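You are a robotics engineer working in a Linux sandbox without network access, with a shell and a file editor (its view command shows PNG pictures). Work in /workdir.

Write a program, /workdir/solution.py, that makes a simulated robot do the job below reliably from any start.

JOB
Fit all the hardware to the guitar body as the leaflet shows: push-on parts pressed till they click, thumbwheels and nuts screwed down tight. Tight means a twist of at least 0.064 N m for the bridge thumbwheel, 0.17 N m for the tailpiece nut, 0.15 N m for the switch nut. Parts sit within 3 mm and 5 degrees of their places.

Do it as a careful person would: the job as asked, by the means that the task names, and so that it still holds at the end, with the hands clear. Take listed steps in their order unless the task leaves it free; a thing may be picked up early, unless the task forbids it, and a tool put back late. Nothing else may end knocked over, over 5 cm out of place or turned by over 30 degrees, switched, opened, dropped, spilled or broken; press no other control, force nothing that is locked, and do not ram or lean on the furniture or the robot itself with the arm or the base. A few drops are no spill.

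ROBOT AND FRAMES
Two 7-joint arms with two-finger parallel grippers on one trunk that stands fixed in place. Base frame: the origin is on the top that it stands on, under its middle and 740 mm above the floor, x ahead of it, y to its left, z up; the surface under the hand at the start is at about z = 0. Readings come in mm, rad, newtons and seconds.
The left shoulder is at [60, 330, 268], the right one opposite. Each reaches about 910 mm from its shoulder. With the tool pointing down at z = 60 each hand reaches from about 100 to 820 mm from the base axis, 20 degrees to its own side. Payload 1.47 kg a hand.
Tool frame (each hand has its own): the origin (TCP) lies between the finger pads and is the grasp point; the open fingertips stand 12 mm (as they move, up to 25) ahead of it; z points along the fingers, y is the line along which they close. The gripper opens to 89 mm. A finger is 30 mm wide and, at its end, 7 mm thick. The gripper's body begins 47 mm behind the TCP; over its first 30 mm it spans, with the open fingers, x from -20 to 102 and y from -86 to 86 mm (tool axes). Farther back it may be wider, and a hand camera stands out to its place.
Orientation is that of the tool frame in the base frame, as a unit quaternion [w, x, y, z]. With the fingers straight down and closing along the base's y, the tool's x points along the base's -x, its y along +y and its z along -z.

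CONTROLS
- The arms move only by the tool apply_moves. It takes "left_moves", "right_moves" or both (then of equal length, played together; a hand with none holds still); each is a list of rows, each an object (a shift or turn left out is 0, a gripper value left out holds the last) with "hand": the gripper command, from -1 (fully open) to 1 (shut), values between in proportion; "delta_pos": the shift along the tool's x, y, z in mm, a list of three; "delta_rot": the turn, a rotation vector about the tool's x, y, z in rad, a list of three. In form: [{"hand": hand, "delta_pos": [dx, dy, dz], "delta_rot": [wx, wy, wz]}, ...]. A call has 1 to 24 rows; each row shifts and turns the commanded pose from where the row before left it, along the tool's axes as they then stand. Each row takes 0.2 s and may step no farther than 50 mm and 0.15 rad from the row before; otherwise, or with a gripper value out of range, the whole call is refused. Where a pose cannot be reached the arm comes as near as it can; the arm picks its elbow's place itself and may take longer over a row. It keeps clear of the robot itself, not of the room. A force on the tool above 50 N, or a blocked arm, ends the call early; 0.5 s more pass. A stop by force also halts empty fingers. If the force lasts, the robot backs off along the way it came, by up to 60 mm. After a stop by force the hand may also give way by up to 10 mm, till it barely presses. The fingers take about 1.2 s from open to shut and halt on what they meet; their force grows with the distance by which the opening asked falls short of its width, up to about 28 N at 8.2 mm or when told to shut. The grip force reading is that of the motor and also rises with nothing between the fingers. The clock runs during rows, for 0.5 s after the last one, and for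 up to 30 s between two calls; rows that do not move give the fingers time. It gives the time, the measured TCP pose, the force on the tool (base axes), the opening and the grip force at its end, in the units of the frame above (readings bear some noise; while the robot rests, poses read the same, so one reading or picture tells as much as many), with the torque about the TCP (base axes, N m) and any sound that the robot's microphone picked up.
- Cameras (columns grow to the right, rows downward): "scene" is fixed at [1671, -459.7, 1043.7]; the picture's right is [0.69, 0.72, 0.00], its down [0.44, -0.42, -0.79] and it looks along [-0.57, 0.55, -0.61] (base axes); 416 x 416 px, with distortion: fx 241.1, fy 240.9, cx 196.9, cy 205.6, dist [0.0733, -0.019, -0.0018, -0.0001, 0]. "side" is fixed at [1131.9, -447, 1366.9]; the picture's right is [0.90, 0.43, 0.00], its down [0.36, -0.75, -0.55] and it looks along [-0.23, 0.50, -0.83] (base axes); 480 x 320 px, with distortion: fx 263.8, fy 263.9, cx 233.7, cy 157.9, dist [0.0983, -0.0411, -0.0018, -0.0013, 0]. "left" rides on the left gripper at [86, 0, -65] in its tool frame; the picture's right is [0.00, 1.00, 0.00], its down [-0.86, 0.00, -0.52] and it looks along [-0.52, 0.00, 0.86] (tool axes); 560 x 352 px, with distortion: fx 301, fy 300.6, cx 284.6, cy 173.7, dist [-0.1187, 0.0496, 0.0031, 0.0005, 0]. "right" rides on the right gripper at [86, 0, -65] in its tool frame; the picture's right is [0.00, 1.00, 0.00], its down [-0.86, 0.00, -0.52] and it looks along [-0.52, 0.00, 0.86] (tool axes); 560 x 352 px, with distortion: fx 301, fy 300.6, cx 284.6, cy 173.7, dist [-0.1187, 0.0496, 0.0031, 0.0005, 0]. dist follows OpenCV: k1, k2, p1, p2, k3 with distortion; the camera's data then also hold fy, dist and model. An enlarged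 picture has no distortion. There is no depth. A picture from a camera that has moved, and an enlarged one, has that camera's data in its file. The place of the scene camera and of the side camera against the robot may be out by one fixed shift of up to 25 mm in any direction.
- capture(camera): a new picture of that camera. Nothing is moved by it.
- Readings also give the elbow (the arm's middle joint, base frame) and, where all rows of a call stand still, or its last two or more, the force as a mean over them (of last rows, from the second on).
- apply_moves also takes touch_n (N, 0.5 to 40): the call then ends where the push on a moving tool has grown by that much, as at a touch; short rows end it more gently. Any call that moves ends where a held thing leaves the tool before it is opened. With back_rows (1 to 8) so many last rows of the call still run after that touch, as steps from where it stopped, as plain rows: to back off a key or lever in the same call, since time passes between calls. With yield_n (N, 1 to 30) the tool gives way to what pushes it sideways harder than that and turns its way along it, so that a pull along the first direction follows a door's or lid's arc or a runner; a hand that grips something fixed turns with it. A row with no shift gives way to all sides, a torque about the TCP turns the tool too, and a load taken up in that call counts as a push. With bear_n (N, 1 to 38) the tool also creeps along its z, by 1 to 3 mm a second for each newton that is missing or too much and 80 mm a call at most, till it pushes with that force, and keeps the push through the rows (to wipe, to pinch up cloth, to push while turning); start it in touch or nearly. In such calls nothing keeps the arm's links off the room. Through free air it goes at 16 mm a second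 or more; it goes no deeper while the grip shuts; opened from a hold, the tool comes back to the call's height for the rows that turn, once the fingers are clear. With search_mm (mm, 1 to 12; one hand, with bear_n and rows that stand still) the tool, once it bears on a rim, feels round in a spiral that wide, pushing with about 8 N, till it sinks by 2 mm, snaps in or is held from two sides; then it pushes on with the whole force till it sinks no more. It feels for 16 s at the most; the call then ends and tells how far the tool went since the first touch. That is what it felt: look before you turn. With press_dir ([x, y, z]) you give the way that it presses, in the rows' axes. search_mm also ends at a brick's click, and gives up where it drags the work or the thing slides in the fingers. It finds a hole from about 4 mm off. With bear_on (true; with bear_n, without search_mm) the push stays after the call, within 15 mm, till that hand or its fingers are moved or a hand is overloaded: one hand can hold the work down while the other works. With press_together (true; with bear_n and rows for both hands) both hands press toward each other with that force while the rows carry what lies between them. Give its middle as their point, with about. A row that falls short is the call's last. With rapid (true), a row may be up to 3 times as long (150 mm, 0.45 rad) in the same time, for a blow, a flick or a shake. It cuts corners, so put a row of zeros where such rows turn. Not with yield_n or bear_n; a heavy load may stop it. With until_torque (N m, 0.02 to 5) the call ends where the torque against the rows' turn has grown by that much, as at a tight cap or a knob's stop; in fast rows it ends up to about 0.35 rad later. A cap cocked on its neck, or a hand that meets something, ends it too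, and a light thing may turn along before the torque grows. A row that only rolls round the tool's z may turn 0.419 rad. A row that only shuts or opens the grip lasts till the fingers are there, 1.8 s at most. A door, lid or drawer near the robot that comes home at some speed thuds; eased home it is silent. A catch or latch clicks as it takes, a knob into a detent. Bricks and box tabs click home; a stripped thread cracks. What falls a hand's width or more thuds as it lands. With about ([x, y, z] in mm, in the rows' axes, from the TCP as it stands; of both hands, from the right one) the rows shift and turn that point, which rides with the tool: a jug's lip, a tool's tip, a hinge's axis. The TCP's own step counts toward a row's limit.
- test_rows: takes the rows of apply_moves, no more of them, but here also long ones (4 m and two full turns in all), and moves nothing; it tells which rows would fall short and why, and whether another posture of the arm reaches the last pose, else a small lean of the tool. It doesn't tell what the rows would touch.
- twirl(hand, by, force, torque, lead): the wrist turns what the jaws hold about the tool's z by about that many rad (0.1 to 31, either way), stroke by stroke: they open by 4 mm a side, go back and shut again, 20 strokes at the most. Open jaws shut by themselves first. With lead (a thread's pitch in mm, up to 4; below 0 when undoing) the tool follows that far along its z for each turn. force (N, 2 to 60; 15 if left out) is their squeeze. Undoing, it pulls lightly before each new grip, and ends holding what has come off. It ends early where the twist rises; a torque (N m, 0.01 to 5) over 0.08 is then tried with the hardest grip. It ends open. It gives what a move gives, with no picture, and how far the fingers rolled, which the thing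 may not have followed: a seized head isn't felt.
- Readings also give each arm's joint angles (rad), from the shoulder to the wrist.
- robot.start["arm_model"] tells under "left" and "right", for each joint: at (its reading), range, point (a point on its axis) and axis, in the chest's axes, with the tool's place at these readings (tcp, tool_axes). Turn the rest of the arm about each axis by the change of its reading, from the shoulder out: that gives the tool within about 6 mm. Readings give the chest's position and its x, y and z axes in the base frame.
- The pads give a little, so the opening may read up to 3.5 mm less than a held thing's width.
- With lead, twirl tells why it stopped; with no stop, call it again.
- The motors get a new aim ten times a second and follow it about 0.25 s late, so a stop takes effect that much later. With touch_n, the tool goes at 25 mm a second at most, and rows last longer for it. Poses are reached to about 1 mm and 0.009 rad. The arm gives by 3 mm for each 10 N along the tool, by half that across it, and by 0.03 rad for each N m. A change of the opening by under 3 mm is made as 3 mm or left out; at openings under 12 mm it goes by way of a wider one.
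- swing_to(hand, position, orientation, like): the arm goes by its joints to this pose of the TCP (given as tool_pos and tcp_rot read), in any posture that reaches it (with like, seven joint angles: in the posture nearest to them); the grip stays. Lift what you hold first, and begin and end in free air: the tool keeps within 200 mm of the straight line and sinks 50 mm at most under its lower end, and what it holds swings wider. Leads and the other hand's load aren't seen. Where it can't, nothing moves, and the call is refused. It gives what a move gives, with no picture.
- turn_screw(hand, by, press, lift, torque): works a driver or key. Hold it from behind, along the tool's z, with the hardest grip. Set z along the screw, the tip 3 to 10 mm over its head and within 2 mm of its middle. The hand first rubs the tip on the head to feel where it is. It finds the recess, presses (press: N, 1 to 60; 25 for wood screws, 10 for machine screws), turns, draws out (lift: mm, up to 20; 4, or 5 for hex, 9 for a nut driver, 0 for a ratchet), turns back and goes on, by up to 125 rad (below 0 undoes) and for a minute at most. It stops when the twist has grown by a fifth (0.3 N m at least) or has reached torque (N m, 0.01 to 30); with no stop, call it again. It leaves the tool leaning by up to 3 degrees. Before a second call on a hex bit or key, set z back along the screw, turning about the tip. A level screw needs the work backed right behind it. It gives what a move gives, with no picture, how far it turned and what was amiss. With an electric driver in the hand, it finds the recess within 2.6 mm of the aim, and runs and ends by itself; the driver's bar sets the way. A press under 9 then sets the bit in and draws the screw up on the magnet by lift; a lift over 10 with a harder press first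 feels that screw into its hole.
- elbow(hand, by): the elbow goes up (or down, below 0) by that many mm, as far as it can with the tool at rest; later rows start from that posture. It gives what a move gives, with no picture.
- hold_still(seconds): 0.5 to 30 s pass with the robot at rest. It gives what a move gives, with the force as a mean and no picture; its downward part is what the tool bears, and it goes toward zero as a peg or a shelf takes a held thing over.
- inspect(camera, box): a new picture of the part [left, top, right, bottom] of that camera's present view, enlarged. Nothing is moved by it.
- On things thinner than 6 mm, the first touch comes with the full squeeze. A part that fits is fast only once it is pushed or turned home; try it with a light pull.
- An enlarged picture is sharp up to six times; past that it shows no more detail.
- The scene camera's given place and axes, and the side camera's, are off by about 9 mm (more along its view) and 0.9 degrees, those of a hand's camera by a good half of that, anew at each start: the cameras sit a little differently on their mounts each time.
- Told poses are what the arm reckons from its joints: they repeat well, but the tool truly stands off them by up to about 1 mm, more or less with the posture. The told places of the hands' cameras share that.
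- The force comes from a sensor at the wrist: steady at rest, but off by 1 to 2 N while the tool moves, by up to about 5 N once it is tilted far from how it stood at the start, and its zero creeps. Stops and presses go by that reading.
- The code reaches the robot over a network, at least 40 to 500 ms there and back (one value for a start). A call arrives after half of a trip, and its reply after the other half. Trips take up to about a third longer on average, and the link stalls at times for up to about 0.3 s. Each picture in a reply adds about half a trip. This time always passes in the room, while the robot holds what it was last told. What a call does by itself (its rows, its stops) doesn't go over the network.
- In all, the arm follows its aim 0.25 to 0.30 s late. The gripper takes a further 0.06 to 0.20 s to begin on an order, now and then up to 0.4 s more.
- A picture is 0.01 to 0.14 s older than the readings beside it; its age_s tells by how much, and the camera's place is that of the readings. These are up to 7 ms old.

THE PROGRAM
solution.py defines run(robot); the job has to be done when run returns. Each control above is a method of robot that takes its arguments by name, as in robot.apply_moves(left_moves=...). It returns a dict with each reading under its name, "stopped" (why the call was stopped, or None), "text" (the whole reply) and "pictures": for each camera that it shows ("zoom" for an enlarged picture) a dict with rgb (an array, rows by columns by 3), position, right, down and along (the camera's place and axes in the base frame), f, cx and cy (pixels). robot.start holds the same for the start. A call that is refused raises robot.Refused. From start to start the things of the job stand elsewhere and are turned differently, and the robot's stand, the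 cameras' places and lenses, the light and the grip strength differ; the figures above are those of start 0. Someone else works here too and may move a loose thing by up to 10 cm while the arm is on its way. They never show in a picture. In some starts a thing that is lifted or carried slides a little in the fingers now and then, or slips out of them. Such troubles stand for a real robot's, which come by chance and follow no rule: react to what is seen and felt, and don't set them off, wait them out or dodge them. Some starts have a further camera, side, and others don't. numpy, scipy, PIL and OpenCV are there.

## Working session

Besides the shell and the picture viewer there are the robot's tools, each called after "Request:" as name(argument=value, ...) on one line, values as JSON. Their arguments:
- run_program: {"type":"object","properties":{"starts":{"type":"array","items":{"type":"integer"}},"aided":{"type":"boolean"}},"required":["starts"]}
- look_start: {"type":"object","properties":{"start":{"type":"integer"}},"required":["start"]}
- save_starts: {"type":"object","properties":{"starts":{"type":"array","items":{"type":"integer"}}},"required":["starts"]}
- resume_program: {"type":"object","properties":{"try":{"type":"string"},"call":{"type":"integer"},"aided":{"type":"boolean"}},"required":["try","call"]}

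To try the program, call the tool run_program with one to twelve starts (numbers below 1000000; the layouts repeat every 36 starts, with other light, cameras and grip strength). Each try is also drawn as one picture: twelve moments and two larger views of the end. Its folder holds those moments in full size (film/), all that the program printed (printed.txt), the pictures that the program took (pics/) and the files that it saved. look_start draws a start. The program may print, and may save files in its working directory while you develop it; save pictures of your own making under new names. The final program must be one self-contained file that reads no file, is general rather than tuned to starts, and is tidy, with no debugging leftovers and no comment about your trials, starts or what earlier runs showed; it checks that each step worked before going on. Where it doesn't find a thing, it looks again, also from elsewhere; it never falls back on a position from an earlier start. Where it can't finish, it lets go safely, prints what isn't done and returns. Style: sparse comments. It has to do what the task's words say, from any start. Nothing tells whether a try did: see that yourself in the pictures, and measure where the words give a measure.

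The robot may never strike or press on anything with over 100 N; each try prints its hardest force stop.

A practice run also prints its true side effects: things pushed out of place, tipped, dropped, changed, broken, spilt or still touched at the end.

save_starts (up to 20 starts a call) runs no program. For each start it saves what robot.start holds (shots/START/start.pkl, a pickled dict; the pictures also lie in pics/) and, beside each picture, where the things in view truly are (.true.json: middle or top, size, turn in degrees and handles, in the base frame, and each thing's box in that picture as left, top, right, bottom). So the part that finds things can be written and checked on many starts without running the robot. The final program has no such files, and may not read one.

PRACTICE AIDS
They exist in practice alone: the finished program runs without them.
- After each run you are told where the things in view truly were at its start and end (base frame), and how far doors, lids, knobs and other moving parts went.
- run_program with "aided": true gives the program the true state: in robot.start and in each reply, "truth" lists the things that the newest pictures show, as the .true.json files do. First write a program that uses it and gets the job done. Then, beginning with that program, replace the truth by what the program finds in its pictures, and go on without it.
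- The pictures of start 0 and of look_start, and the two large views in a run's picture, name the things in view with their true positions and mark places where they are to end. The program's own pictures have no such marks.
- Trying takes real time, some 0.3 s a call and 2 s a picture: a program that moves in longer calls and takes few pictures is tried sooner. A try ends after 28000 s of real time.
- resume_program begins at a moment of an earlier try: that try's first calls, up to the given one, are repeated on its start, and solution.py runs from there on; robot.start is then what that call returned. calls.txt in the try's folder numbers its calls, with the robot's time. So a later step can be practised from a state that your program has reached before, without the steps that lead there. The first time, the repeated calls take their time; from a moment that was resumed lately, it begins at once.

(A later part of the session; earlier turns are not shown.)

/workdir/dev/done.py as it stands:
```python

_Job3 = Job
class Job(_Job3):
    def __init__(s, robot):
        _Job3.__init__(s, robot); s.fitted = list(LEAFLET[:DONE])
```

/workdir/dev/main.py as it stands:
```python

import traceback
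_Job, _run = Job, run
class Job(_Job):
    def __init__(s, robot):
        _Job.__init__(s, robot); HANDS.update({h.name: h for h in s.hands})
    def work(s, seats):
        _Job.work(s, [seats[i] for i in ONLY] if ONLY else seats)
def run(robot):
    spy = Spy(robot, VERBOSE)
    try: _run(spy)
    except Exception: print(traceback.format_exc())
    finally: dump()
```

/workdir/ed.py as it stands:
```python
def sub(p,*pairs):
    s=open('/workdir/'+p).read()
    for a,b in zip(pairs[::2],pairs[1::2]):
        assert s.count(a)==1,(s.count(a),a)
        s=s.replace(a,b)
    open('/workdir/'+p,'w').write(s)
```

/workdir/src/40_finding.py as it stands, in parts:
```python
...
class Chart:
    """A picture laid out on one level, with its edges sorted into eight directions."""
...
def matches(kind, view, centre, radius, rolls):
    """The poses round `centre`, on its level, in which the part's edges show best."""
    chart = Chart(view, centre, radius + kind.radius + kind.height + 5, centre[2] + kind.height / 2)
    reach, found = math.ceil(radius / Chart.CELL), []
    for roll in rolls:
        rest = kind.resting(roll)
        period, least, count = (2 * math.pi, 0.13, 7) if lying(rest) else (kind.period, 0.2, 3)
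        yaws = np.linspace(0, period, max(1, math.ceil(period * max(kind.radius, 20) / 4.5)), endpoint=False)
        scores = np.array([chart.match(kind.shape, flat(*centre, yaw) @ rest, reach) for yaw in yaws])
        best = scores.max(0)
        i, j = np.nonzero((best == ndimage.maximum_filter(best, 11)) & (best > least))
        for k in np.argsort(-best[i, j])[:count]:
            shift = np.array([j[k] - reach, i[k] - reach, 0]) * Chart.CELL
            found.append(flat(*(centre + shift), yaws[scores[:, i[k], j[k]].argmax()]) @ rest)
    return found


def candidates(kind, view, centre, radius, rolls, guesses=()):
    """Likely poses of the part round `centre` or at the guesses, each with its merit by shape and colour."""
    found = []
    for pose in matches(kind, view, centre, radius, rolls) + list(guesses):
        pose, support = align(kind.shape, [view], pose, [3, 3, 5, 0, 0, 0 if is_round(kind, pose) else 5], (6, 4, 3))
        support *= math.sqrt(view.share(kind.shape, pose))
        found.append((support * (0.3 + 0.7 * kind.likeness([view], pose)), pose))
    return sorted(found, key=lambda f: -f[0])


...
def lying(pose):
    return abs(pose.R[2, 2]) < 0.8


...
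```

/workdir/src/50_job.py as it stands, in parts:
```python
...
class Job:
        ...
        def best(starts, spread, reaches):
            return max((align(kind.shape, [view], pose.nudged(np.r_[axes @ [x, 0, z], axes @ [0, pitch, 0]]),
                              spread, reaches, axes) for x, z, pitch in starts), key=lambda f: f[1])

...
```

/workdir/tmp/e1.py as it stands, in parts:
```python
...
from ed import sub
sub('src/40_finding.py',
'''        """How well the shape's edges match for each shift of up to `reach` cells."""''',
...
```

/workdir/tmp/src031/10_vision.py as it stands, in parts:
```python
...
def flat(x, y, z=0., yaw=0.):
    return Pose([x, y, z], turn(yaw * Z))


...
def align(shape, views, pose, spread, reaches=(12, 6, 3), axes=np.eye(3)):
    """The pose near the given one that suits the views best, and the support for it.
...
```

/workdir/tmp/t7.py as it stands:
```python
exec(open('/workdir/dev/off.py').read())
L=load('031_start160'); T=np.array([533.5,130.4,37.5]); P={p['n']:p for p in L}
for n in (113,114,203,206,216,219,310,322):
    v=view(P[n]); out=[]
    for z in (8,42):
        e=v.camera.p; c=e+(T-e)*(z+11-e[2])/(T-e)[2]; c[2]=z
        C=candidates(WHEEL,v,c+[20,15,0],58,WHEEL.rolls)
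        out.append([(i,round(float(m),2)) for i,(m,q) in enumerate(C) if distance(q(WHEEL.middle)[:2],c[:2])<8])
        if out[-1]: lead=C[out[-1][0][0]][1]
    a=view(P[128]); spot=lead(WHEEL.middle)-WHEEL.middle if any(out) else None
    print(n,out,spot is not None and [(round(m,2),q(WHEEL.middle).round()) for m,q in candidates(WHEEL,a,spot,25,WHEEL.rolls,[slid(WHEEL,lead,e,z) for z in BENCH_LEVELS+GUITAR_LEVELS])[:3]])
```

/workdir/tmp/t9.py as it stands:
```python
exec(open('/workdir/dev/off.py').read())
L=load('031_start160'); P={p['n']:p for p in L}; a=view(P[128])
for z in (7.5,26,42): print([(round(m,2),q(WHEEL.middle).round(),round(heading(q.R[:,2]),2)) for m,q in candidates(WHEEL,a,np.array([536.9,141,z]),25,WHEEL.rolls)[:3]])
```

```bash
cd /workdir && export OMP_NUM_THREADS=1 && python3 - <<'E'
import sys; sys.path[:0]=['/workdir']
from ed import sub
sub('src/40_finding.py',
'''        period, least, count = (2 * math.pi, 0.13, 7) if lying(rest) else (kind.period, 0.2, 3)
''','''        period, least, count = (2 * math.pi, 0.13, 12) if lying(rest) else (kind.period, 0.2, 3)
''','''        best = scores.max(0)
        i, j = np.nonzero((best == ndimage.maximum_filter(best, 11)) & (best > least))
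        for k in np.argsort(-best[i, j])[:count]:
            shift = np.array([j[k] - reach, i[k] - reach, 0]) * Chart.CELL
            found.append(flat(*(centre + shift), yaws[scores[:, i[k], j[k]].argmax()]) @ rest)
''','''        rivals = ndimage.maximum_filter1d(scores, 9, axis=0, mode='wrap') if lying(rest) else scores.max(0)[None]
        peaks = (scores == ndimage.maximum_filter(rivals, (1, 11, 11))) & (scores > least)
        for k, i, j in np.argwhere(peaks)[np.argsort(-scores[peaks])[:count]]:
            found.append(flat(*(centre + np.array([j - reach, i - reach, 0]) * Chart.CELL), yaws[k]) @ rest)
''')
E
time python3 tmp/t7.py; python3 tmp/t9.py; R="$(ls runs | grep 031_ | grep -v 160)"; time python3 tmp/t6.py /workdir/src $R > tmp/o3 2>&1; diff tmp/o2 tmp/o3
```

```text
113 [[(0, 0.74), (1, 0.73), (2, 0.72)], [(0, 0.75), (1, 0.74), (2, 0.67)]] [(0.57, array([546., 135.,  50.])), (0.56, array([546., 137.,  66.])), (0.5, array([533., 142.,  70.]))]
114 [[(0, 0.74), (2, 0.66), (3, 0.64)], [(1, 0.69)]] [(0.62, array([546., 137.,  48.])), (0.61, array([546., 137.,  49.])), (0.52, array([531., 142.,  58.]))]
203 [[(0, 0.66), (1, 0.64), (3, 0.53), (6, 0.39)], [(0, 0.64), (1, 0.56), (3, 0.5), (8, 0.47)]] [(0.74, array([533., 130.,  43.])), (0.53, array([531., 142.,  53.])), (0.52, array([531., 142.,  56.]))]
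206 [[(0, 0.72)], [(0, 0.63), (1, 0.61)]] [(0.53, array([531., 142.,  67.])), (0.52, array([531., 142.,  59.])), (0.5, array([546., 140.,  52.]))]
216 [[], [(0, 0.64), (1, 0.63)]] [(0.68, array([531., 131.,  19.])), (0.51, array([532., 144.,  60.])), (0.45, array([507., 142.,  60.]))]
219 [[(3, 0.57), (8, 0.3), (9, 0.29)], [(4, 0.49), (8, 0.33), (10, 0.28)]] [(0.64, array([532., 132.,  42.])), (0.53, array([531., 142.,  52.])), (0.53, array([547., 137.,  47.]))]
310 [[], [(1, 0.55)]] [(0.61, array([546., 137.,  49.])), (0.53, array([531., 142.,  56.])), (0.53, array([531., 142.,  57.]))]
322 [[(3, 0.53), (10, 0.32), (11, 0.32), (12, 0.32)], [(2, 0.49), (7, 0.4), (10, 0.3)]] [(0.61, array([532., 131.,  35.])), (0.47, array([532., 142.,  58.])), (0.47, array([532., 142.,  52.]))]
[(0.77, array([532., 130.,  20.]), 0.79), (0.73, array([534., 128.,  16.]), -2.36), (0.57, array([533., 143.,  15.]), 1.56)]
[(0.75, array([533., 131.,  41.]), 0.84), (0.74, array([533., 130.,  43.]), -2.3), (0.54, array([532., 143.,  38.]), 1.56)]
[(0.75, array([533., 131.,  44.]), 0.84), (0.74, array([533., 131.,  45.]), -2.3), (0.53, array([531., 142.,  54.]), 1.57)]
real	0m2.324s
user	0m2.258s
sys	0m0.064s

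real	7m53.470s
user	7m51.569s
sys	0m1.796s
```

```bash
cd /workdir && export OMP_NUM_THREADS=1 && python3 - <<'E'
import sys; sys.path[:0]=['/workdir']
from ed import sub
sub('src/40_finding.py',
'''    found = []
    for pose in matches(kind, view, centre, radius, rolls) + list(guesses):
''','''    found, guesses = [], [align(kind.shape, [view], guess, [3, 3, 0, 0, 0, 0], (24, 12))[0] for guess in guesses]
    for pose in matches(kind, view, centre, radius, rolls) + guesses:
''')
E
time python3 tmp/t7.py; ./mk.sh 'ONLY=[1,2,3,4,5]; DONE=1' dev/done.py; grep -n "^9[6-9] \|^10[0-1] " runs/031_start160/calls.txt
```

```text
113 [[(0, 0.74), (1, 0.73), (2, 0.72)], [(0, 0.75), (1, 0.74), (2, 0.67)]] [(0.57, array([546., 135.,  50.])), (0.56, array([546., 137.,  66.])), (0.55, array([548., 137.,  23.]))]
114 [[(0, 0.74), (2, 0.66), (3, 0.64)], [(1, 0.69)]] [(0.62, array([546., 137.,  48.])), (0.61, array([546., 137.,  49.])), (0.52, array([531., 142.,  58.]))]
203 [[(0, 0.66), (1, 0.64), (3, 0.53), (6, 0.39)], [(0, 0.64), (1, 0.56), (3, 0.5), (8, 0.47)]] [(0.74, array([533., 130.,  43.])), (0.73, array([533., 130.,  42.])), (0.53, array([531., 142.,  53.]))]
206 [[(0, 0.72)], [(0, 0.63), (1, 0.61)]] [(0.53, array([531., 142.,  67.])), (0.52, array([531., 142.,  59.])), (0.51, array([538., 136.,  36.]))]
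216 [[], [(0, 0.64), (1, 0.63)]] [(0.68, array([531., 131.,  18.])), (0.55, array([534., 128.,  20.])), (0.53, array([525., 139.,  36.]))]
219 [[(3, 0.57), (8, 0.3), (9, 0.29)], [(4, 0.49), (8, 0.33), (10, 0.28)]] [(0.74, array([533., 130.,  43.])), (0.73, array([533., 130.,  42.])), (0.53, array([531., 142.,  52.]))]
310 [[], [(1, 0.55)]] [(0.61, array([546., 137.,  49.])), (0.58, array([533., 139.,  42.])), (0.55, array([533., 139.,  33.]))]
322 [[(3, 0.53), (10, 0.32), (11, 0.32), (12, 0.32)], [(2, 0.49), (7, 0.4), (10, 0.3)]] [(0.8, array([532., 130.,  22.])), (0.72, array([533., 130.,  42.])), (0.47, array([532., 142.,  58.]))]
96:96 225.7 s apply_moves
97:97 227.7 s apply_moves
98:98 228.8 s apply_moves
99:99 230.6 s swing_to
100:100 232.7 s swing_to
101:101 233.5 s apply_moves
real	0m2.602s
user	0m2.529s
sys	0m0.068s
```

```bash
cd /workdir && ls && wc -l src/*.py solution.py && cat mk.sh && ls runs | tail -20
```

```text
__pycache__
dev
ed.py
log.sh
mk.sh
nt.sh
pic.py
pics
runs
shots
show.py
solution.py
src
start0
tmp
   280 src/10_vision.py
   230 src/20_hand.py
   153 src/30_models.py
   246 src/40_finding.py
   586 src/50_job.py
    13 src/90_run.py
  1568 solution.py
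  3076 total
#!/bin/bash
# mk.sh 'python settings' [dev files]: dev build; mk.sh alone: final build
cd /workdir
if [ $# -eq 0 ]; then cat src/*.py | grep -v '^ *note(' > solution.py
else S="$1"; shift; (cat src/*.py dev/spy.py; echo "ONLY=None; VERBOSE=True"; echo "$S"; cat dev/main.py "$@") > solution.py; fi
python3 -m py_compile solution.py
029_start138
029_start139
029_start140
029_start142
030_start129
031_start150
031_start151
031_start154
031_start155
031_start156
031_start159
031_start160
031_start161
031_start163
031_start164
031_start168
031_start169
032_start150
032_start163
033_start150
```

```bash
cd /workdir && cat src/50_job.py src/90_run.py
```

```text
# ---------------------------------------------------------------- the job

RELAY, STRIP = (-10, 80), (21, 0)  # bare places on the guitar's top where a part can be set down
CLEAR, LOOSE = 88, 46  # the heights that clear everything on the guitar and beside it
PROBES = raised(np.r_[[[0, 0]], circle(1.2, n=6)[[0, 3, 1, 4, 2, 5]], circle(2.3, n=9)], 0)


class Lost(Exception):
    pass


def grip_at(at, yaw, width, pitch=0.):
    """The tool's pose that has the fingertips at that point; their lower corner, if it is pitched."""
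    R = down(yaw, pitch)
    return Pose(at - R @ [-15.5 * np.sign(pitch), 0, tip_depth(width)], R)


def lying_frame(kind, pose):
    """A level frame under a part that lies on its side, with x along its length."""
    along, middle = (pose.R[:, 0], kind.base / 2 * Z) if kind.period else (pose.R[:, 2], kind.middle)
    return flat(*pose(middle)[:2], kind.bottom(pose), heading(along))


def corner_grip(pose):
    """Takes the lying switch tip by the corner of the pads, so that pitching the hand stands it up."""
    return lying_frame(TIP, pose) @ grip_at([10, 0, 0.3], math.pi, TIP.width, -0.38)


def grips(kind, pose):
    """The width to close on, and the ways to take the part as it lies, each with a cost."""
    if kind is GUARD:
        return kind.width, [((x - 20) / 15, pose @ grip_at([x, -5.7, kind.hold], math.pi, kind.width, 0.42))
                            for x in (20, 26, 32, 38)]
    frame, width, hold = pose, kind.width, kind.hold
    if kind is WASHER and abs(pose.p[2] - PEG) > 4:  # level pads ride up over it, their corners don't
        return width, [(0, grip_at(pose(hold * Z), yaw, width, 0.3)) for yaw in np.arange(0, 6.2, math.pi / 12)]
    if lying(pose):
        frame = lying_frame(kind, pose)
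        width, hold = (kind.base, kind.width - 4) if kind.period else (kind.width, 2)
    elif not upright(pose):
        frames = [flat(*pose(kind.middle)[:2], kind.bottom(pose), yaw) for yaw in np.arange(0, 6.2, math.pi / 6)]
        return width, [(0, frame @ grip_at([-19, 0, 1], 0, width, -0.3)) for frame in frames]
    yaws = np.arange(0, 6.2, math.pi / 12 if is_round(kind, pose) else math.pi)
    offsets = np.array([0, 1, -1, 2, -2]) * (11 if kind.period else 5.5)
    return width, [((x / offsets[-1]) ** 2 * 0.6, frame @ grip_at(turn(yaw * Z) @ [x, 0, hold], yaw, width))
                   for yaw in yaws for x in offsets]


def clutter(view, kind, pose, width):
    """A measure of what else shows where the fingers of a grip would come down."""
    chart = Chart(view, pose(kind.middle), kind.radius + 45, pose(kind.middle)[2])
    own = cv2.fillConvexPoly(np.zeros(chart.edges.shape, np.uint8),
                             cv2.convexHull(chart.cast(pose(kind.points)).round().astype(np.int32)), 1)
    foreign = (chart.edges > 0.45) & (cv2.dilate(own, np.ones((5, 5))) == 0)
    points, strength = chart.grid[foreign], (chart.edges[foreign] - 0.45) / 0.5

    def measure(grip):
        x, y = np.abs((points - grip([0, 0, 20])) @ turn(heading(grip.R[:, 1]) * Z))[:, [1, 0]].T
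        under = ((20 - x) / 4).clip(0, 1) * ((width / 2 + 21 - y) / 9).clip(0, 1) * (y > width / 2 - 2)
        return (strength * under).sum() / 40

    return measure


class Job:
    def __init__(self, robot):
        self.robot = robot
        self.hands = Hand(robot, 'right'), Hand(robot, 'left')
        self.guitar, self.fitted, self.doubts = None, [], []
        self.patches, self.emptied, self.doubted, self.shunned, self.hint = [], [], [], [], None

    def use(self, hand):
        for other in self.hands:
            if other is not hand:
                other.park()
        return hand

    def hand_for(self, point, then=None):
        """The hand that reaches the point best; if both do, the one that reaches `then` best."""
        able = [hand for hand in self.hands if hand.reaches(point) and point[1] * hand.side > -140]
        goal = then if then is not None and able else point
        return self.use(min(able or self.hands, key=lambda hand: distance(hand.shoulder, goal)))

    # ---- looking

    def begin(self):
        for hand in self.hands:
            hand.park()
        for hand in self.hands:
            for attempt in range(3):
                if attempt or self.guitar is None:
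                    self.guitar = rough_guitar([View(self.robot.capture(camera='scene')['pictures']['scene'])])
                guitar = calibrate(self.use(hand), self.guitar(TOP * Z))
                if guitar:
                    self.guitar = guitar
                    break
            else:
                raise Lost('the guitar body was not found')
            for x in (410, 600):
                self.patches += self.scan(hand, [x, 360 * hand.side, 4])

    def scan(self, hand, station, pitch=0.45):
        """The patches in two pictures round the station."""
        station, patches = np.array(station, float), []
        self.use(hand).travel(hand.facing(station, down(math.pi, pitch), 400))
        for centre in station + np.outer([-105, 105], Y):
            view = self.covered(hand.zoom(centre + raised(oblong(250, 300), 0), 3), hand, self.fitted)
            for spot in (centre[:2] + [x, y] for x in (-55, 55) for y in (-105, 0, 105)):
                levels = self.levels([*spot, 0], 50)
                patches += [Patch(view, np.r_[spot, z]) for z in (8, TOP) if z in levels]
        return patches

    def survey(self, shift, pitch):
        self.find_guitar(self.hands[0])
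        self.patches, self.emptied = [], []
        for y, hand in zip((0, -360, 360), (self.hands[0], *self.hands)):
            for x in (410, 610):
                self.patches += self.scan(hand, [x + shift, y + 2 * shift, 4], pitch)

    def find_guitar(self, hand):
        for yaw in (0, -0.7, 0.7):
            centre = self.guitar(TOP * Z)
            self.use(hand).travel(hand.facing(centre, down(math.pi + yaw, 0.45), 400))
            view = self.covered(hand.look(), hand, [])
            pose, support = align(GUITAR, [view], rough_guitar([view]), [15, 15, 0, 0, 0, 5], (24, 16, 10, 6, 3))
            note('find guitar', pose.p, round(support, 2))
            if support > 0.45:
                self.guitar = pose
                return
        raise Lost('the guitar body is not to be seen')

    def covered(self, view, hand, seats):
        view.covers = view.covers + [(self.guitar @ seat.pose, seat.kind.planes, 1.5) for seat in seats]
        if hand.load:
            view.covers.append((hand.pose @ hand.held, hand.load.planes, 2.5))
        return view

    def sight_guitar(self, hand, views, seats):
        """The guitar's pose as this arm reckons it from where it stands, or None if it isn't where it was."""
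        views = [self.covered(copy.copy(view), hand, seats) for view in views]
        pose, _ = align(GUITAR, views[:1], self.guitar, [5, 5, 0, 0, 0, 2], (24, 12, 6))
        pose, support = align(GUITAR, views, pose, [2, 2, 0.3, 0, 0, 1], (8, 4, 3))
        note('guitar', pose.p, round(math.degrees(heading(pose.R[:, 0])), 2), 'support', round(support, 2))
        if support > 0.5:
            self.guitar = flat(*pose.p[:2], 0, heading(pose.R[:, 0]))
            return pose

    def sight_load(self, hand, view):
        """Checks how the part sits in the fingers."""
        kind, axes = hand.load, turn((heading(hand.pose.R[:, 1]) - math.pi / 2) * Z)
        pose, spin = hand.pose @ hand.held, 2 * (kind is GUARD)

        def best(starts, spread, reaches):
            return max((align(kind.shape, [view], pose.nudged(np.r_[axes @ [x, 0, z], axes @ [0, pitch, 0]]),
                              spread, reaches, axes) for x, z, pitch in starts), key=lambda f: f[1])

        sunk, support = best([(0, 0, 0), (0, -5, 0)], [0.25, 1, 4, 0, 0.3, spin], (12, 6, 3))
        swung, better = best([(x, z, pitch) for x, z in ((0, 0), (0, -5), (5, 0), (-5, 0)) for pitch in (0, 20, -20)],
                             [4, 1, 4, 0, 8, spin], (20, 10, 5, 3))
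        note('held', *[x for q, s in ((sunk, support), (swung, better)) for x in ((q.p - pose.p) @ hand.pose.R, round(turn_vector(q.R @ pose.R.T) @ hand.pose.R[:, 1], 2), round(s, 2))])
        moved = apart(swung, sunk) > 3 and better > support + (0.05 if kind.period else 0.12)
        hand.held = hand.pose.inverse() @ (swung if moved else sunk)
        if max(support, better) < 0.4:
            raise Trouble(f'the {kind.name} does not sit well in the fingers')

    def inside(self, point):
        """How far the point is within the guitar's outline."""
        return cv2.pointPolygonTest(BODY.astype(np.float32), self.guitar.inverse()(point)[:2].tolist(), True)

    def levels(self, point, margin):
        """The heights at which something may lie near the point."""
        inside = self.inside(point)
        return BENCH_LEVELS * (inside < margin) + GUITAR_LEVELS * (inside > -margin)

    def free(self, kind, point):
        """Whether a loose part of that kind may be at this point."""
        local = self.guitar.inverse()(point)
        taken = [seat.pose.p for seat in self.fitted if seat.kind in [kind] + lookalikes(kind)]
        return (point[0] < 720 and abs(point[1]) < 600 and (point[0] > 320 or abs(point[1]) > 230)
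                and all(distance(local[:2], place[:2]) > 9 for place in taken))

    def leads(self, kind):
        """Places to look at, the likeliest first, with the ways that the part may lie there and guesses at it."""
        hint, self.hint = self.hint, None
        if hint is not None:
            yield hint, kind.rolls, []
            yield from self.ranked(kind, self.scan(self.hand_for(hint), hint), kind.rolls, [], 3)
        yield from self.ranked(kind, self.patches, kind.rolls[:2] if kind in (TIP, BRIDGE) else (0,), self.emptied, 6)
        for shift, pitch in ((10, 0.45), (-15, 0.25)):
            self.survey(shift, pitch)
            yield from self.ranked(kind, self.patches, kind.rolls, [], 8)

    def ranked(self, kind, patches, rolls, passed, count):
        def near(spot, others):
            return sum(distance(spot[:2], other[:2]) < 15 for other in others)

        doubted, chosen = [spot for other, spot in self.doubted if other is kind], []
        found = [(merit - 0.15 * near(pose(kind.middle), doubted), pose, eye)
                 for merit, pose, eye in sightings(kind, patches, rolls)]
        for merit, pose, eye in sorted(found, key=lambda f: -f[0]):
            spot = pose(kind.middle) - kind.middle
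            if merit > 0.33 and len(chosen) < count and self.free(kind, spot) and not near(spot, passed + chosen):
                chosen.append(spot)
                note('lead', kind.name, spot, round(merit, 2))
                yield spot, rolls, [slid(kind, pose, eye, level) for level in self.levels(spot, 35)]

    def find(self, seat):
        for spot, rolls, guesses in self.leads(seat.kind):
            found = self.examine(seat, spot, rolls, guesses)
            if found:
                return found
            self.doubted.append((seat.kind, spot))
        raise Lost(f'no loose {seat.kind.name} is to be seen')

    def examine(self, seat, spot, rolls, guesses):
        """Looks at the spot from above and from a slant; gives the hand, the part's pose and the view from above."""
        kind, hand = seat.kind, self.hand_for(spot, self.guitar(seat.pose.p))
        hand.travel(hand.facing(spot, down(hand.azimuth(spot) + math.pi, 0.45), 260 + 1.2 * max(0, 420 - spot[0])))
        above = hand.zoom(spot + raised(circle(kind.radius + 40), 0), 0)
        masked = self.covered(copy.copy(above), hand, self.fitted)
        rated = [found for found in candidates(kind, masked, spot, 25, rolls, guesses) if self.free(kind, found[1].p)]
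        note('above', [(round(m, 2), p(kind.middle).round()) for m, p in rated[:3]])
        guesses = []
        for merit, pose in rated:
            if merit > max(0.3, rated[0][0] - 0.25) and not any(alike(pose, guess) for guess in guesses):
                guesses.append(pose)
        for _ in range(2):
            if not guesses:
                break
            middle = guesses[0](kind.middle)
            here = [guess for guess in guesses if distance(guess(kind.middle)[:2], middle[:2]) < 10]
            guesses = [guess for guess in guesses if guess not in here]
            width, grip = self.choose_grip(hand, kind, here[0], above)
            hand.open_to(width + 10)
            hand.travel(hand.eased(Pose([*middle[:2], CLEAR + 26], plumb(grip))))
            slanted = self.covered(hand.zoom(middle + raised(circle(kind.radius + 15), 0), 0), hand, self.fitted)
            pose = identify(kind, [masked, slanted], here, self.levels(middle, 20))
            if pose:
                return hand, pose, above

    # ---- handling

    def choose_grip(self, hand, kind, pose, view):
        width, ways = grips(kind, pose)
        bare = any(distance(pose(kind.middle), self.guitar([*spot, TOP + 7])) < 22 for spot in (RELAY, STRIP))
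        if bare and kind is TIP and lying(pose):
            ways.append((-3, corner_grip(pose)))
        crowding = clutter(view, kind, pose, width)
        known = self.guitar(np.concatenate([SOLID] + [seat.pose(seat.kind.shape.P) for seat in self.fitted]))
        known = np.concatenate([known[np.linalg.norm(known - pose.p, axis=1) < 90]]
                               + [washer(WASHER.shape.P) for washer in washer_near(view, kind, pose)])
        fingers = [finger(side, width + gap) for side in (1, -1) for gap in (0, 9)]

        def clash(grip):
            points = grip.inverse()(known)
            return max((1.5 - (points @ planes[:, :3].T + planes[:, 3]).max(1)).max(initial=0) for planes in fingers)

        def cost(way):
            own, grip = way
            onward = 0 if upright(pose) else self.stand(hand, kind, pose, grip.inverse() @ pose)[0]
            failed = sum(math.exp(-(apart(grip, other) / 25) ** 2) for other in self.shunned)
            obstacles = 0 if bare else crowding(grip) + 2 * clash(grip)
            return own + obstacles + hand.strain(grip) + onward * (own >= 0) + 2 * failed

        best = min(ways, key=cost)
        note('grip', 'own', round(best[0], 2), 'crowd', round(crowding(best[1]), 2), 'clash', round(clash(best[1]), 2), 'strain', round(hand.strain(best[1]), 2), 'roll', round(hand.roll(best[1]), 2))
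        return width, best[1]

    def pick(self, hand, kind, pose, view):
        width, grip = self.choose_grip(hand, kind, pose, view)
        self.hint = pose(kind.middle) - kind.middle
        self.shunned.append(grip)
        hand.open_to(width + 9)
        hand.glide(Pose([*grip.p[:2], max(hand.pose.p[2], grip.p[2] + 30)], grip.R))
        if self.inside(grip.p) < -60:
            hand.go(Pose([*grip.p[:2], max(LOOSE + 28, grip.p[2] + 15)], grip.R))
        if hand.feel(grip, 3):
            hand.bear(0)
            if hand.pose.p[2] - grip.p[2] > 3.5 + max(0, -kind.hold):
                self.draw_clear(hand, kind, pose)
                raise Trouble(f'something is in the way of the fingers at the {kind.name}')
< truncated lines 284-293 >
....pop()
        self.emptied += [self.hint] * (self.inside(pose.p) < 0)
        for washer in washer_near(view, kind, pose):
            away = min((pose(kind.shape.P) - washer.p) * [1, 1, 0], key=np.linalg.norm)
            note('overhang', away)
            hand.go(hand.pose.shifted(unit(away) * max(0, WASHER.radius + 5 - np.linalg.norm(away)) + 0.5 * Z), step=3)

    def draw_clear(self, hand, kind, pose):
        """Pushes the part away from what a finger stands on, if that finger reaches it from there."""
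        if hand.pose.p[2] - tip_depth(hand.width) < pose(kind.points)[:, 2].max() - 2:
            away = hand.free_side()
            hand.go(hand.pose.shifted(17 * away + 0.3 * Z), step=2, touch_n=15)
            self.hint = self.hint + 10 * away

    def carry(self, hand, goal):
        """Lifts the part clear and takes it to above the tool's pose `goal`."""
        def above(tool):
            return tool.shifted((CLEAR - hand.load.bottom(tool @ hand.held)) * Z)

        if distance(hand.pose.R[2], goal.R[2]) > 0.5:  # it travels upright and leans only when it is there
            for tool in (hand.pose, Pose(hand.pose.p, plumb(hand.pose)), Pose(goal.p, plumb(goal)), goal):
                hand.glide(above(tool).shifted(20 * Z))
        else:
            hand.glide(above(hand.pose))
        hand.glide(above(goal))
        if abs(hand.width - hand.span) > 4:
            raise Trouble(f'the {hand.load.name} slipped from the fingers')

    def stand(self, hand, kind, pose, held):
        """The best way to set a part down on the guitar's top, as its cost and the tool's pose.

        One on its head is tipped onto its side; one on its side till it will fall on its foot, or else
        turned for a better grip."""
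        if kind.period:
            spot, yaw, roll = (STRIP, math.pi / 2, 0.7 * np.sign(pose.R[2, 1])) if lying(pose) else (RELAY, 0, 0)
            ways = [(0, self.guitar @ flat(*spot, TOP, yaw + half) @ kind.resting(roll)) for half in (0, math.pi)]
        else:
            axis = unit(held.R[:, 2] * [1, 0, 1])
            held = Pose(held(kind.middle) - axis * kind.height / 2, np.c_[Y, np.cross(axis, Y), axis])
            rolls = {0: 0, 0.55: 20 if kind is TIP else 0.5, math.pi / 2: 3, 1.8: 4, 2: 4.5}
            ways = [(cost, self.guitar @ flat(*RELAY, TOP, yaw) @ kind.resting(way * roll))
                    for roll, cost in rolls.items() for way in (1, -1) for yaw in np.arange(0, 6.2, math.pi / 12)]
        tips, rated = raised(oblong(31, 1), tip_depth(kind.width)), []
        for cost, rest in ways:
            tool = rest @ held.inverse()
            if tool.R[2, 2] < 0 and -0.5 < tool.R[2, 0] < 0.89:
                cost += hand.strain(corner_grip(rest)) if kind is TIP and lying(rest) else 0
                rated.append((cost + hand.strain(tool) + max(0, TOP - tool(tips)[:, 2].min()) / 5, tool))
        return min(rated, key=lambda r: r[0], default=(99, None))

    def set_down(self, hand):
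        kind, pose = hand.load, hand.pose @ hand.held
        tool = self.stand(hand, kind, pose, hand.held)[1]
        if not tool:
            raise Trouble(f'the {kind.name} cannot be set down as it is held')
        self.carry(hand, tool)
        if not self.sight_guitar(hand, [hand.look()], self.fitted):
            self.find_guitar(hand)
        tool = self.stand(hand, kind, pose, hand.held)[1]
        if apart(hand.pose, Pose([*tool.p[:2], hand.pose.p[2]], tool.R)) > 8:
            self.carry(hand, tool)
        hand.go(tool.shifted(12 * Z))
        hand.feel(tool.shifted(-3 * Z))
        hand.bear(0.5)
        note('set down', kind.bottom(hand.pose @ hand.held))
        self.hint = np.r_[(hand.pose @ hand.held)(kind.middle)[:2], TOP]
        self.release(hand)
        hand.go(hand.pose.shifted(-22 * hand.pose.R[:, 2] * (kind.period > 0 and lying(pose))), step=4)
        hand.rise(CLEAR + 35 - hand.pose.p[2])

    def release(self, hand):
        hand.open_to(hand.width + 7)
        hand.load = None

    def placing(self, hand, seat):
        """The seat's pose in the guitar's frame, turned as suits the hand."""
        back = hand.held.inverse()
        spots = [seat.pose @ flat(0, 0, 0, yaw) for yaw in np.arange(0, 6.2, seat.kind.period or math.pi / 12)]
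        return min(spots, key=lambda spot: hand.strain(self.guitar @ spot @ back))

    def can_fit(self, hand, seat):
        tool = self.guitar @ self.placing(hand, seat) @ hand.held.inverse()
        nearer = hand.side * self.guitar(seat.pose.p)[1] >= 0
        lean = {TIP: 1.35, GUARD: 0.6, WASHER: 0.6}.get(seat.kind, 0.3)
        slack = 45 if nearer or seat.kind is GUARD else -10
        return -tool.R[2, 2] > math.cos(lean) and hand.stretch(tool) < REACH + slack

    def fetch(self, seat):
        """Gets the part into a hand that can fit it, by way of the guitar's top if need be."""
        for _ in range(4):
            hand, pose, view = self.find(seat)
            self.pick(hand, seat.kind, pose, view)
            if self.can_fit(hand, seat):
                return hand
            self.set_down(hand)
        raise Trouble(f'no grip on the {seat.kind.name} suits its place')

    # ---- fitting

    def insert(self, hand, seat):
        """Puts the held part onto its post; gives the seat's pose as this arm reckons it."""
        kind, spot, guitar = seat.kind, self.placing(hand, seat), self.guitar

        def tool(z):
            return guitar @ spot.shifted((z - seat.home) * Z) @ hand.held.inverse()

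        for _ in range(4):
            self.carry(hand, tool(CLEAR))
            both = np.r_[(hand.pose @ hand.held)(kind.points), (guitar @ spot)(kind.points)]
            views = [hand.look(), hand.zoom(both, 10)]
            self.sight_load(hand, views[1])
            if not self.can_fit(hand, seat):
                raise Trouble(f'the {kind.name} has turned in the fingers')
            guitar = self.sight_guitar(hand, views, self.fitted)
            if not guitar:
                self.find_guitar(hand)
                guitar = self.guitar
            if apart(hand.pose, tool(CLEAR)) > 15:
                continue
            if self.probe(hand, seat, tool(0), guitar.p[2]):
                return guitar @ spot
        raise Trouble(f'the {kind.name} does not go onto its post')

    def probe(self, hand, seat, base, level):
        """Feels round till the part sinks onto its post. The tool's pose `base` puts it at the guitar's `level`."""
        def height():
            return seat.kind.bottom(hand.pose @ hand.held) - level

        def lower(offset):
            hand.go(hand.pose.shifted(max(0, top + 2 - height()) * Z), base.shifted(offset + (top + 3) * Z))
            hand.feel(base.shifted(offset + (seat.home - 2) * Z))
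            note('probe', offset[:2], 'off', ((hand.pose.p - base.p) @ turn(heading(hand.pose.R[:, 1]) * Z - math.pi / 2 * Z))[:2] * [-1, 1], 'proud', round(height() - seat.rests, 1))

        top, goal, hand.heard = seat.meets, seat.rests + 2, False
        hand.go(base.shifted((top + 9) * Z))
        if top - seat.rests < 6:  # it sinks so little that the post's top has to be felt first
            lower(4 * base.R[:, 1])
            hand.bear(0)
            if seat.kind is TIP:  # what it hangs lower than it seemed, it is farther along the line of sight
                sight = hand.pose(hand.held.p) - hand.pose(CAMERA.p)
                base = base.shifted(np.clip(height() - top, -3, 5) * (sight / sight[2] - Z))
            top, goal = max(top, height()), height() - 1.5
        for offset in PROBES:
            lower(offset)
            before = math.inf
            while goal - 0.5 < height() < before - 1 and not hand.heard:
                before = height()
                hand.bear(6)
                if goal - 0.5 < height() < before - 1:
                    hand.bear(0)
                    hand.feel(hand.pose.shifted((seat.home - 2 - height()) * Z))
                note('  eased', round(height() - seat.rests, 1))
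            hand.bear(0)
            if abs(hand.width - hand.span) > 4:
                raise Trouble(f'the {seat.kind.name} slipped from the fingers')
            if height() < max(goal, (2 * seat.rests + seat.meets) / 3) or hand.heard:
                return True
        return False

    def screw(self, hand, seat, place, proud):
        """Turns the part down till the twist is reached."""
        kind = seat.kind

        def effort(yaw):
            return hand.strain(Pose(place.p, down(yaw))) + apart(hand.pose, Pose(hand.pose.p, down(yaw))) / 200

        yaw = min(np.arange(0, 6.2, 0.1), key=effort)
        grip = grip_at(place.p + (proud + kind.hold) * Z, yaw, kind.width)
        hand.open_to(kind.width + 7)
        hand.glide(grip.shifted(max(0, hand.pose.p[2] - grip.p[2]) * Z))
        hand.feel(grip, 3)
        hand.shut()
        if abs(hand.width - kind.width) > 4:
            return False
        hand.bear(4)
        left = 2 * math.pi * (proud + 2.5)
        while left > 1:
            reply = self.robot.twirl(hand=hand.name, by=min(left, 25), force=20, torque=seat.torque, lead=1)
            stopped = hand.read(reply)
            if stopped:
                return 'torque' in stopped
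            left -= max(1, reply['fingers rolled'])
        return False

    def press(self, hand, seat, place, proud):
        """Pushes the part home with the fingertips, till it clicks if it is one that does."""
        kind = seat.kind
        gap = {RING: 42, WASHER: 17}.get(kind, 0)
        yaws = heading(place.R[:, 0]) + np.arange(0, 6.2, math.pi if kind.period else math.pi / 12)
        tool = min((grip_at(place(kind.height * Z), yaw, gap) for yaw in yaws), key=hand.strain)
        hand.glide(tool.shifted(max(proud + 15, hand.pose.p[2] - tool.p[2]) * Z))
        hand.open_to(gap)
        hand.go(tool.shifted((proud + 5) * Z))
        if not hand.feel(tool.shifted(-4 * Z)):
            return False
        for force in (13, 23, 33, 42) if seat.clicks else (9,):
            hand.bear(force)
            if hand.heard:
                break
        note('pressed', force, 'heard', hand.heard, 'proud', round(hand.pose.p[2] - tool.p[2], 1))
        hand.bear(0)
        return hand.heard or not seat.clicks

    def withdraw(self, hand, seat):
        hand.rise(max(CLEAR + 26, seat.rests + seat.kind.height + 50) - hand.pose.p[2])

    def check(self, hand, seat):
        """The seat's pose and how far the part stands proud of it, as seen; None if the part isn't there."""
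        self.withdraw(hand, seat)
        hand.open_to(60)
        view = hand.look()
        guitar = self.sight_guitar(hand, [view], self.fitted + [seat])
        if not guitar:
            self.find_guitar(hand)
            guitar, view = self.guitar, hand.zoom((self.guitar @ seat.pose)(seat.kind.points), 20)
        place = guitar @ seat.pose
        if seat.kind is RING:
            self.covered(view, hand, [s for s in self.fitted if s.kind is not RING])
        pose, support = max((align(seat.kind.shape, [view], place.shifted(z * Z), [0.1, 0.1, 3, 0, 0, 0], (6, 3))
                             for z in (0, 4, 8)), key=lambda f: f[1])
        note('check', 'proud', (pose.p - place.p), 'support', round(support, 2), 'colour', round(seat.kind.likeness([view], pose), 2))
        return (place, pose.p[2] - place.p[2]) if support > 0.45 else None

    def fit_part(self, seat):
        hand = self.fetch(seat)
        place = self.insert(hand, seat)
        proud, heard = seat.kind.bottom(hand.pose @ hand.held) - place.p[2], hand.heard
        self.release(hand)
        self.hint = np.r_[place.p[:2], TOP]
        for _ in range(3):
            if seat.torque:
                if not hand.reaches(place.p, 70):  # far across, the upper arm would sink onto the leaflet's stand
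                    hand, place = self.change_hands(hand, seat, place)
                fast = self.screw(hand, seat, place, max(0, proud))
            elif not seat.clicks and proud < 2:
                fast = True
            else:
                if not hand.reaches(place.p):
                    hand, place = self.change_hands(hand, seat, place)
                self.withdraw(hand, seat)
                hand.heard = heard
                fast = self.press(hand, seat, place, max(0, proud))
                heard = hand.heard
            seen = self.check(hand, seat)
            if not seen and not (fast and (seat.torque or seat.clicks)):
                raise Trouble(f'the {seat.kind.name} is not on its place')
            place, proud = seen or (place, 0)
            if fast and proud < 2.5:
                break
        else:
            self.doubts.append(f'the {seat.kind.name} may not be fully home')
        self.fitted.append(seat)
        self.hint, self.shunned = None, []

    def change_hands(self, hand, seat, place):
        """Brings the nearer hand over the seat; gives it, and the seat's pose as its arm reckons it."""
        if hand.side * place.p[1] < 0:
            self.withdraw(hand, seat)
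            hand = self.hand_for(place.p)
            hand.travel(Pose([*place.p[:2], CLEAR + 26], down(hand.azimuth(place.p) + math.pi)))
            place = (self.check(hand, seat) or [place])[0]
        return hand, place

    def recover(self):
        """Leaves both hands empty and clear."""
        for hand in self.hands:
            if hand.load and abs(hand.width - hand.span) < 4:
                try:
                    self.set_down(hand)
                except Trouble as trouble:
                    print(f'Letting go: {trouble}.')
            if hand.load:
                point = (hand.pose @ hand.held).p
                self.hint, hand.load = np.r_[point[:2], TOP if self.inside(point) > 0 else 4], None
            if hand.pose.p[2] < CLEAR + 26:
                hand.open_to(hand.width + 7)
                hand.rise(CLEAR + 26 - hand.pose.p[2])

    def work(self, seats):
        self.begin()
        for seat in seats:
            note('==', seat.kind.name, seat.pose.p)
            for attempt in range(9):
                try:
                    self.fit_part(seat)
                    break
                except Trouble as trouble:
                    print(f'Trying again: {trouble}.')
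                    self.recover()
                if attempt == 4 and self.hint is not None:
                    self.doubted += [(seat.kind, self.hint)] * 2
                    self.hint = None
            else:
                raise Lost(f'the {seat.kind.name} could not be fitted')


def run(robot):
    job = Job(robot)
    try:
        job.work(LEAFLET)
    except (Lost, Trouble, robot.Refused) as trouble:
        print(f'Stopping: {trouble}.')
        job.recover()
    for hand in job.hands:
        hand.park()
    left = job.doubts + [f'{seat.kind.name} not fitted' for seat in LEAFLET if seat not in job.fitted]
    print('Not done: ' + '; '.join(left) + '.' if left else 'All the hardware is fitted.')
```

Request:
resume_program(try="031_start160", call=99)

```text
start 160: the program ran to its end; ended at 1913 s after 880 calls; force stops 0; side effects: none; picture: runs/034_start160/film.png
truly, at the start (base frame, mm): guitar body middle [518.0, -31.0, 35.0], turned 90.0 degrees; saddle bridge middle [356.0, 247.0, 12.0], turned 129.0 degrees; tailpiece middle [438.0, 377.0, 15.0], turned 90.0 degrees; switch washer middle [520.0, 255.0, 19.0], turned 90.0 degrees; black pickup middle [668.0, -288.0, 21.0], turned -78.0 degrees; pickup ring middle [546.0, -309.0, 12.0], turned -16.0 degrees; cream pickup middle [613.0, -411.0, 22.0], turned 82.0 degrees; pickup ring middle [499.0, -427.0, 12.0], turned 99.0 degrees; bridge thumbwheel middle [520.0, 315.0, 12.0], turned 90.0 degrees; tailpiece nut middle [464.0, 255.0, 16.0], turned 90.0 degrees; bridge thumbwheel middle [520.0, 373.0, 12.0], turned 90.0 degrees; tailpiece nut middle [464.0, 311.0, 16.0], turned 90.0 degrees; volume knob middle [443.0, 451.0, 9.0], turned 59.0 degrees; volume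 knob middle [387.0, 444.0, 9.0], turned -10.0 degrees; tone knob middle [590.0, 338.0, 17.0], turned -127.0 degrees; tone knob middle [583.0, 266.0, 17.0], turned 118.0 degrees
truly, at the end (base frame, mm): guitar body middle [521.0, -30.0, 35.0], turned 89.0 degrees; saddle bridge middle [518.0, -106.0, 59.0], turned 89.0 degrees; tailpiece middle [517.0, -154.0, 49.0], turned -91.0 degrees; black pickup middle [668.0, -288.0, 21.0], turned -78.0 degrees; pickup ring middle [546.0, -309.0, 12.0], turned -16.0 degrees; cream pickup middle [613.0, -411.0, 22.0], turned 82.0 degrees; pickup ring middle [499.0, -427.0, 12.0], turned 99.0 degrees; bridge thumbwheel middle [555.0, -107.0, 47.0], turned 83.0 degrees; tailpiece nut middle [476.0, -153.0, 63.0], turned 36.0 degrees; bridge thumbwheel middle [481.0, -105.0, 47.0], turned 43.0 degrees; tailpiece nut middle [558.0, -155.0, 63.0], turned 23.0 degrees; pickguard middle [417.0, -359.0, 20.0], turned 90.0 degrees; pickup board middle [520.0, -365.0, 9.0], turned 90.0 degrees; fittings board middle [520.0, 315.0, 12.0], turned 90.0 degrees
Trying again: something is in the way of the fingers at the thumbwheel.
Trying again: something is in the way of the fingers at the thumbwheel.
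Trying again: something is in the way of the fingers at the thumbwheel.
Trying again: something is in the way of the fingers at the thumbwheel.
Trying again: something is in the way of the fingers at the thumbwheel.
Trying again: something is in the way of the fingers at the thumbwheel.
Trying again: something is in the way of the fingers at the thumbwheel.
Trying again: something is in the way of the fingers at the thumbwheel.
Trying again: the left hand was stopped on its way (stopped in row 3 (left hand): the held thing left the tool; the commanded pose is now the measured one).
Not done: cream pickup not fitted; black pickup not fitted; pickup ring not fitted; pickup ring not fitted; pickguard not fitted; switch washer not fitted; switch nut not fitted; switch tip not fitted; black knob not fitted; black knob not fitted; orange knob not fitted; orange knob not fitted.
```

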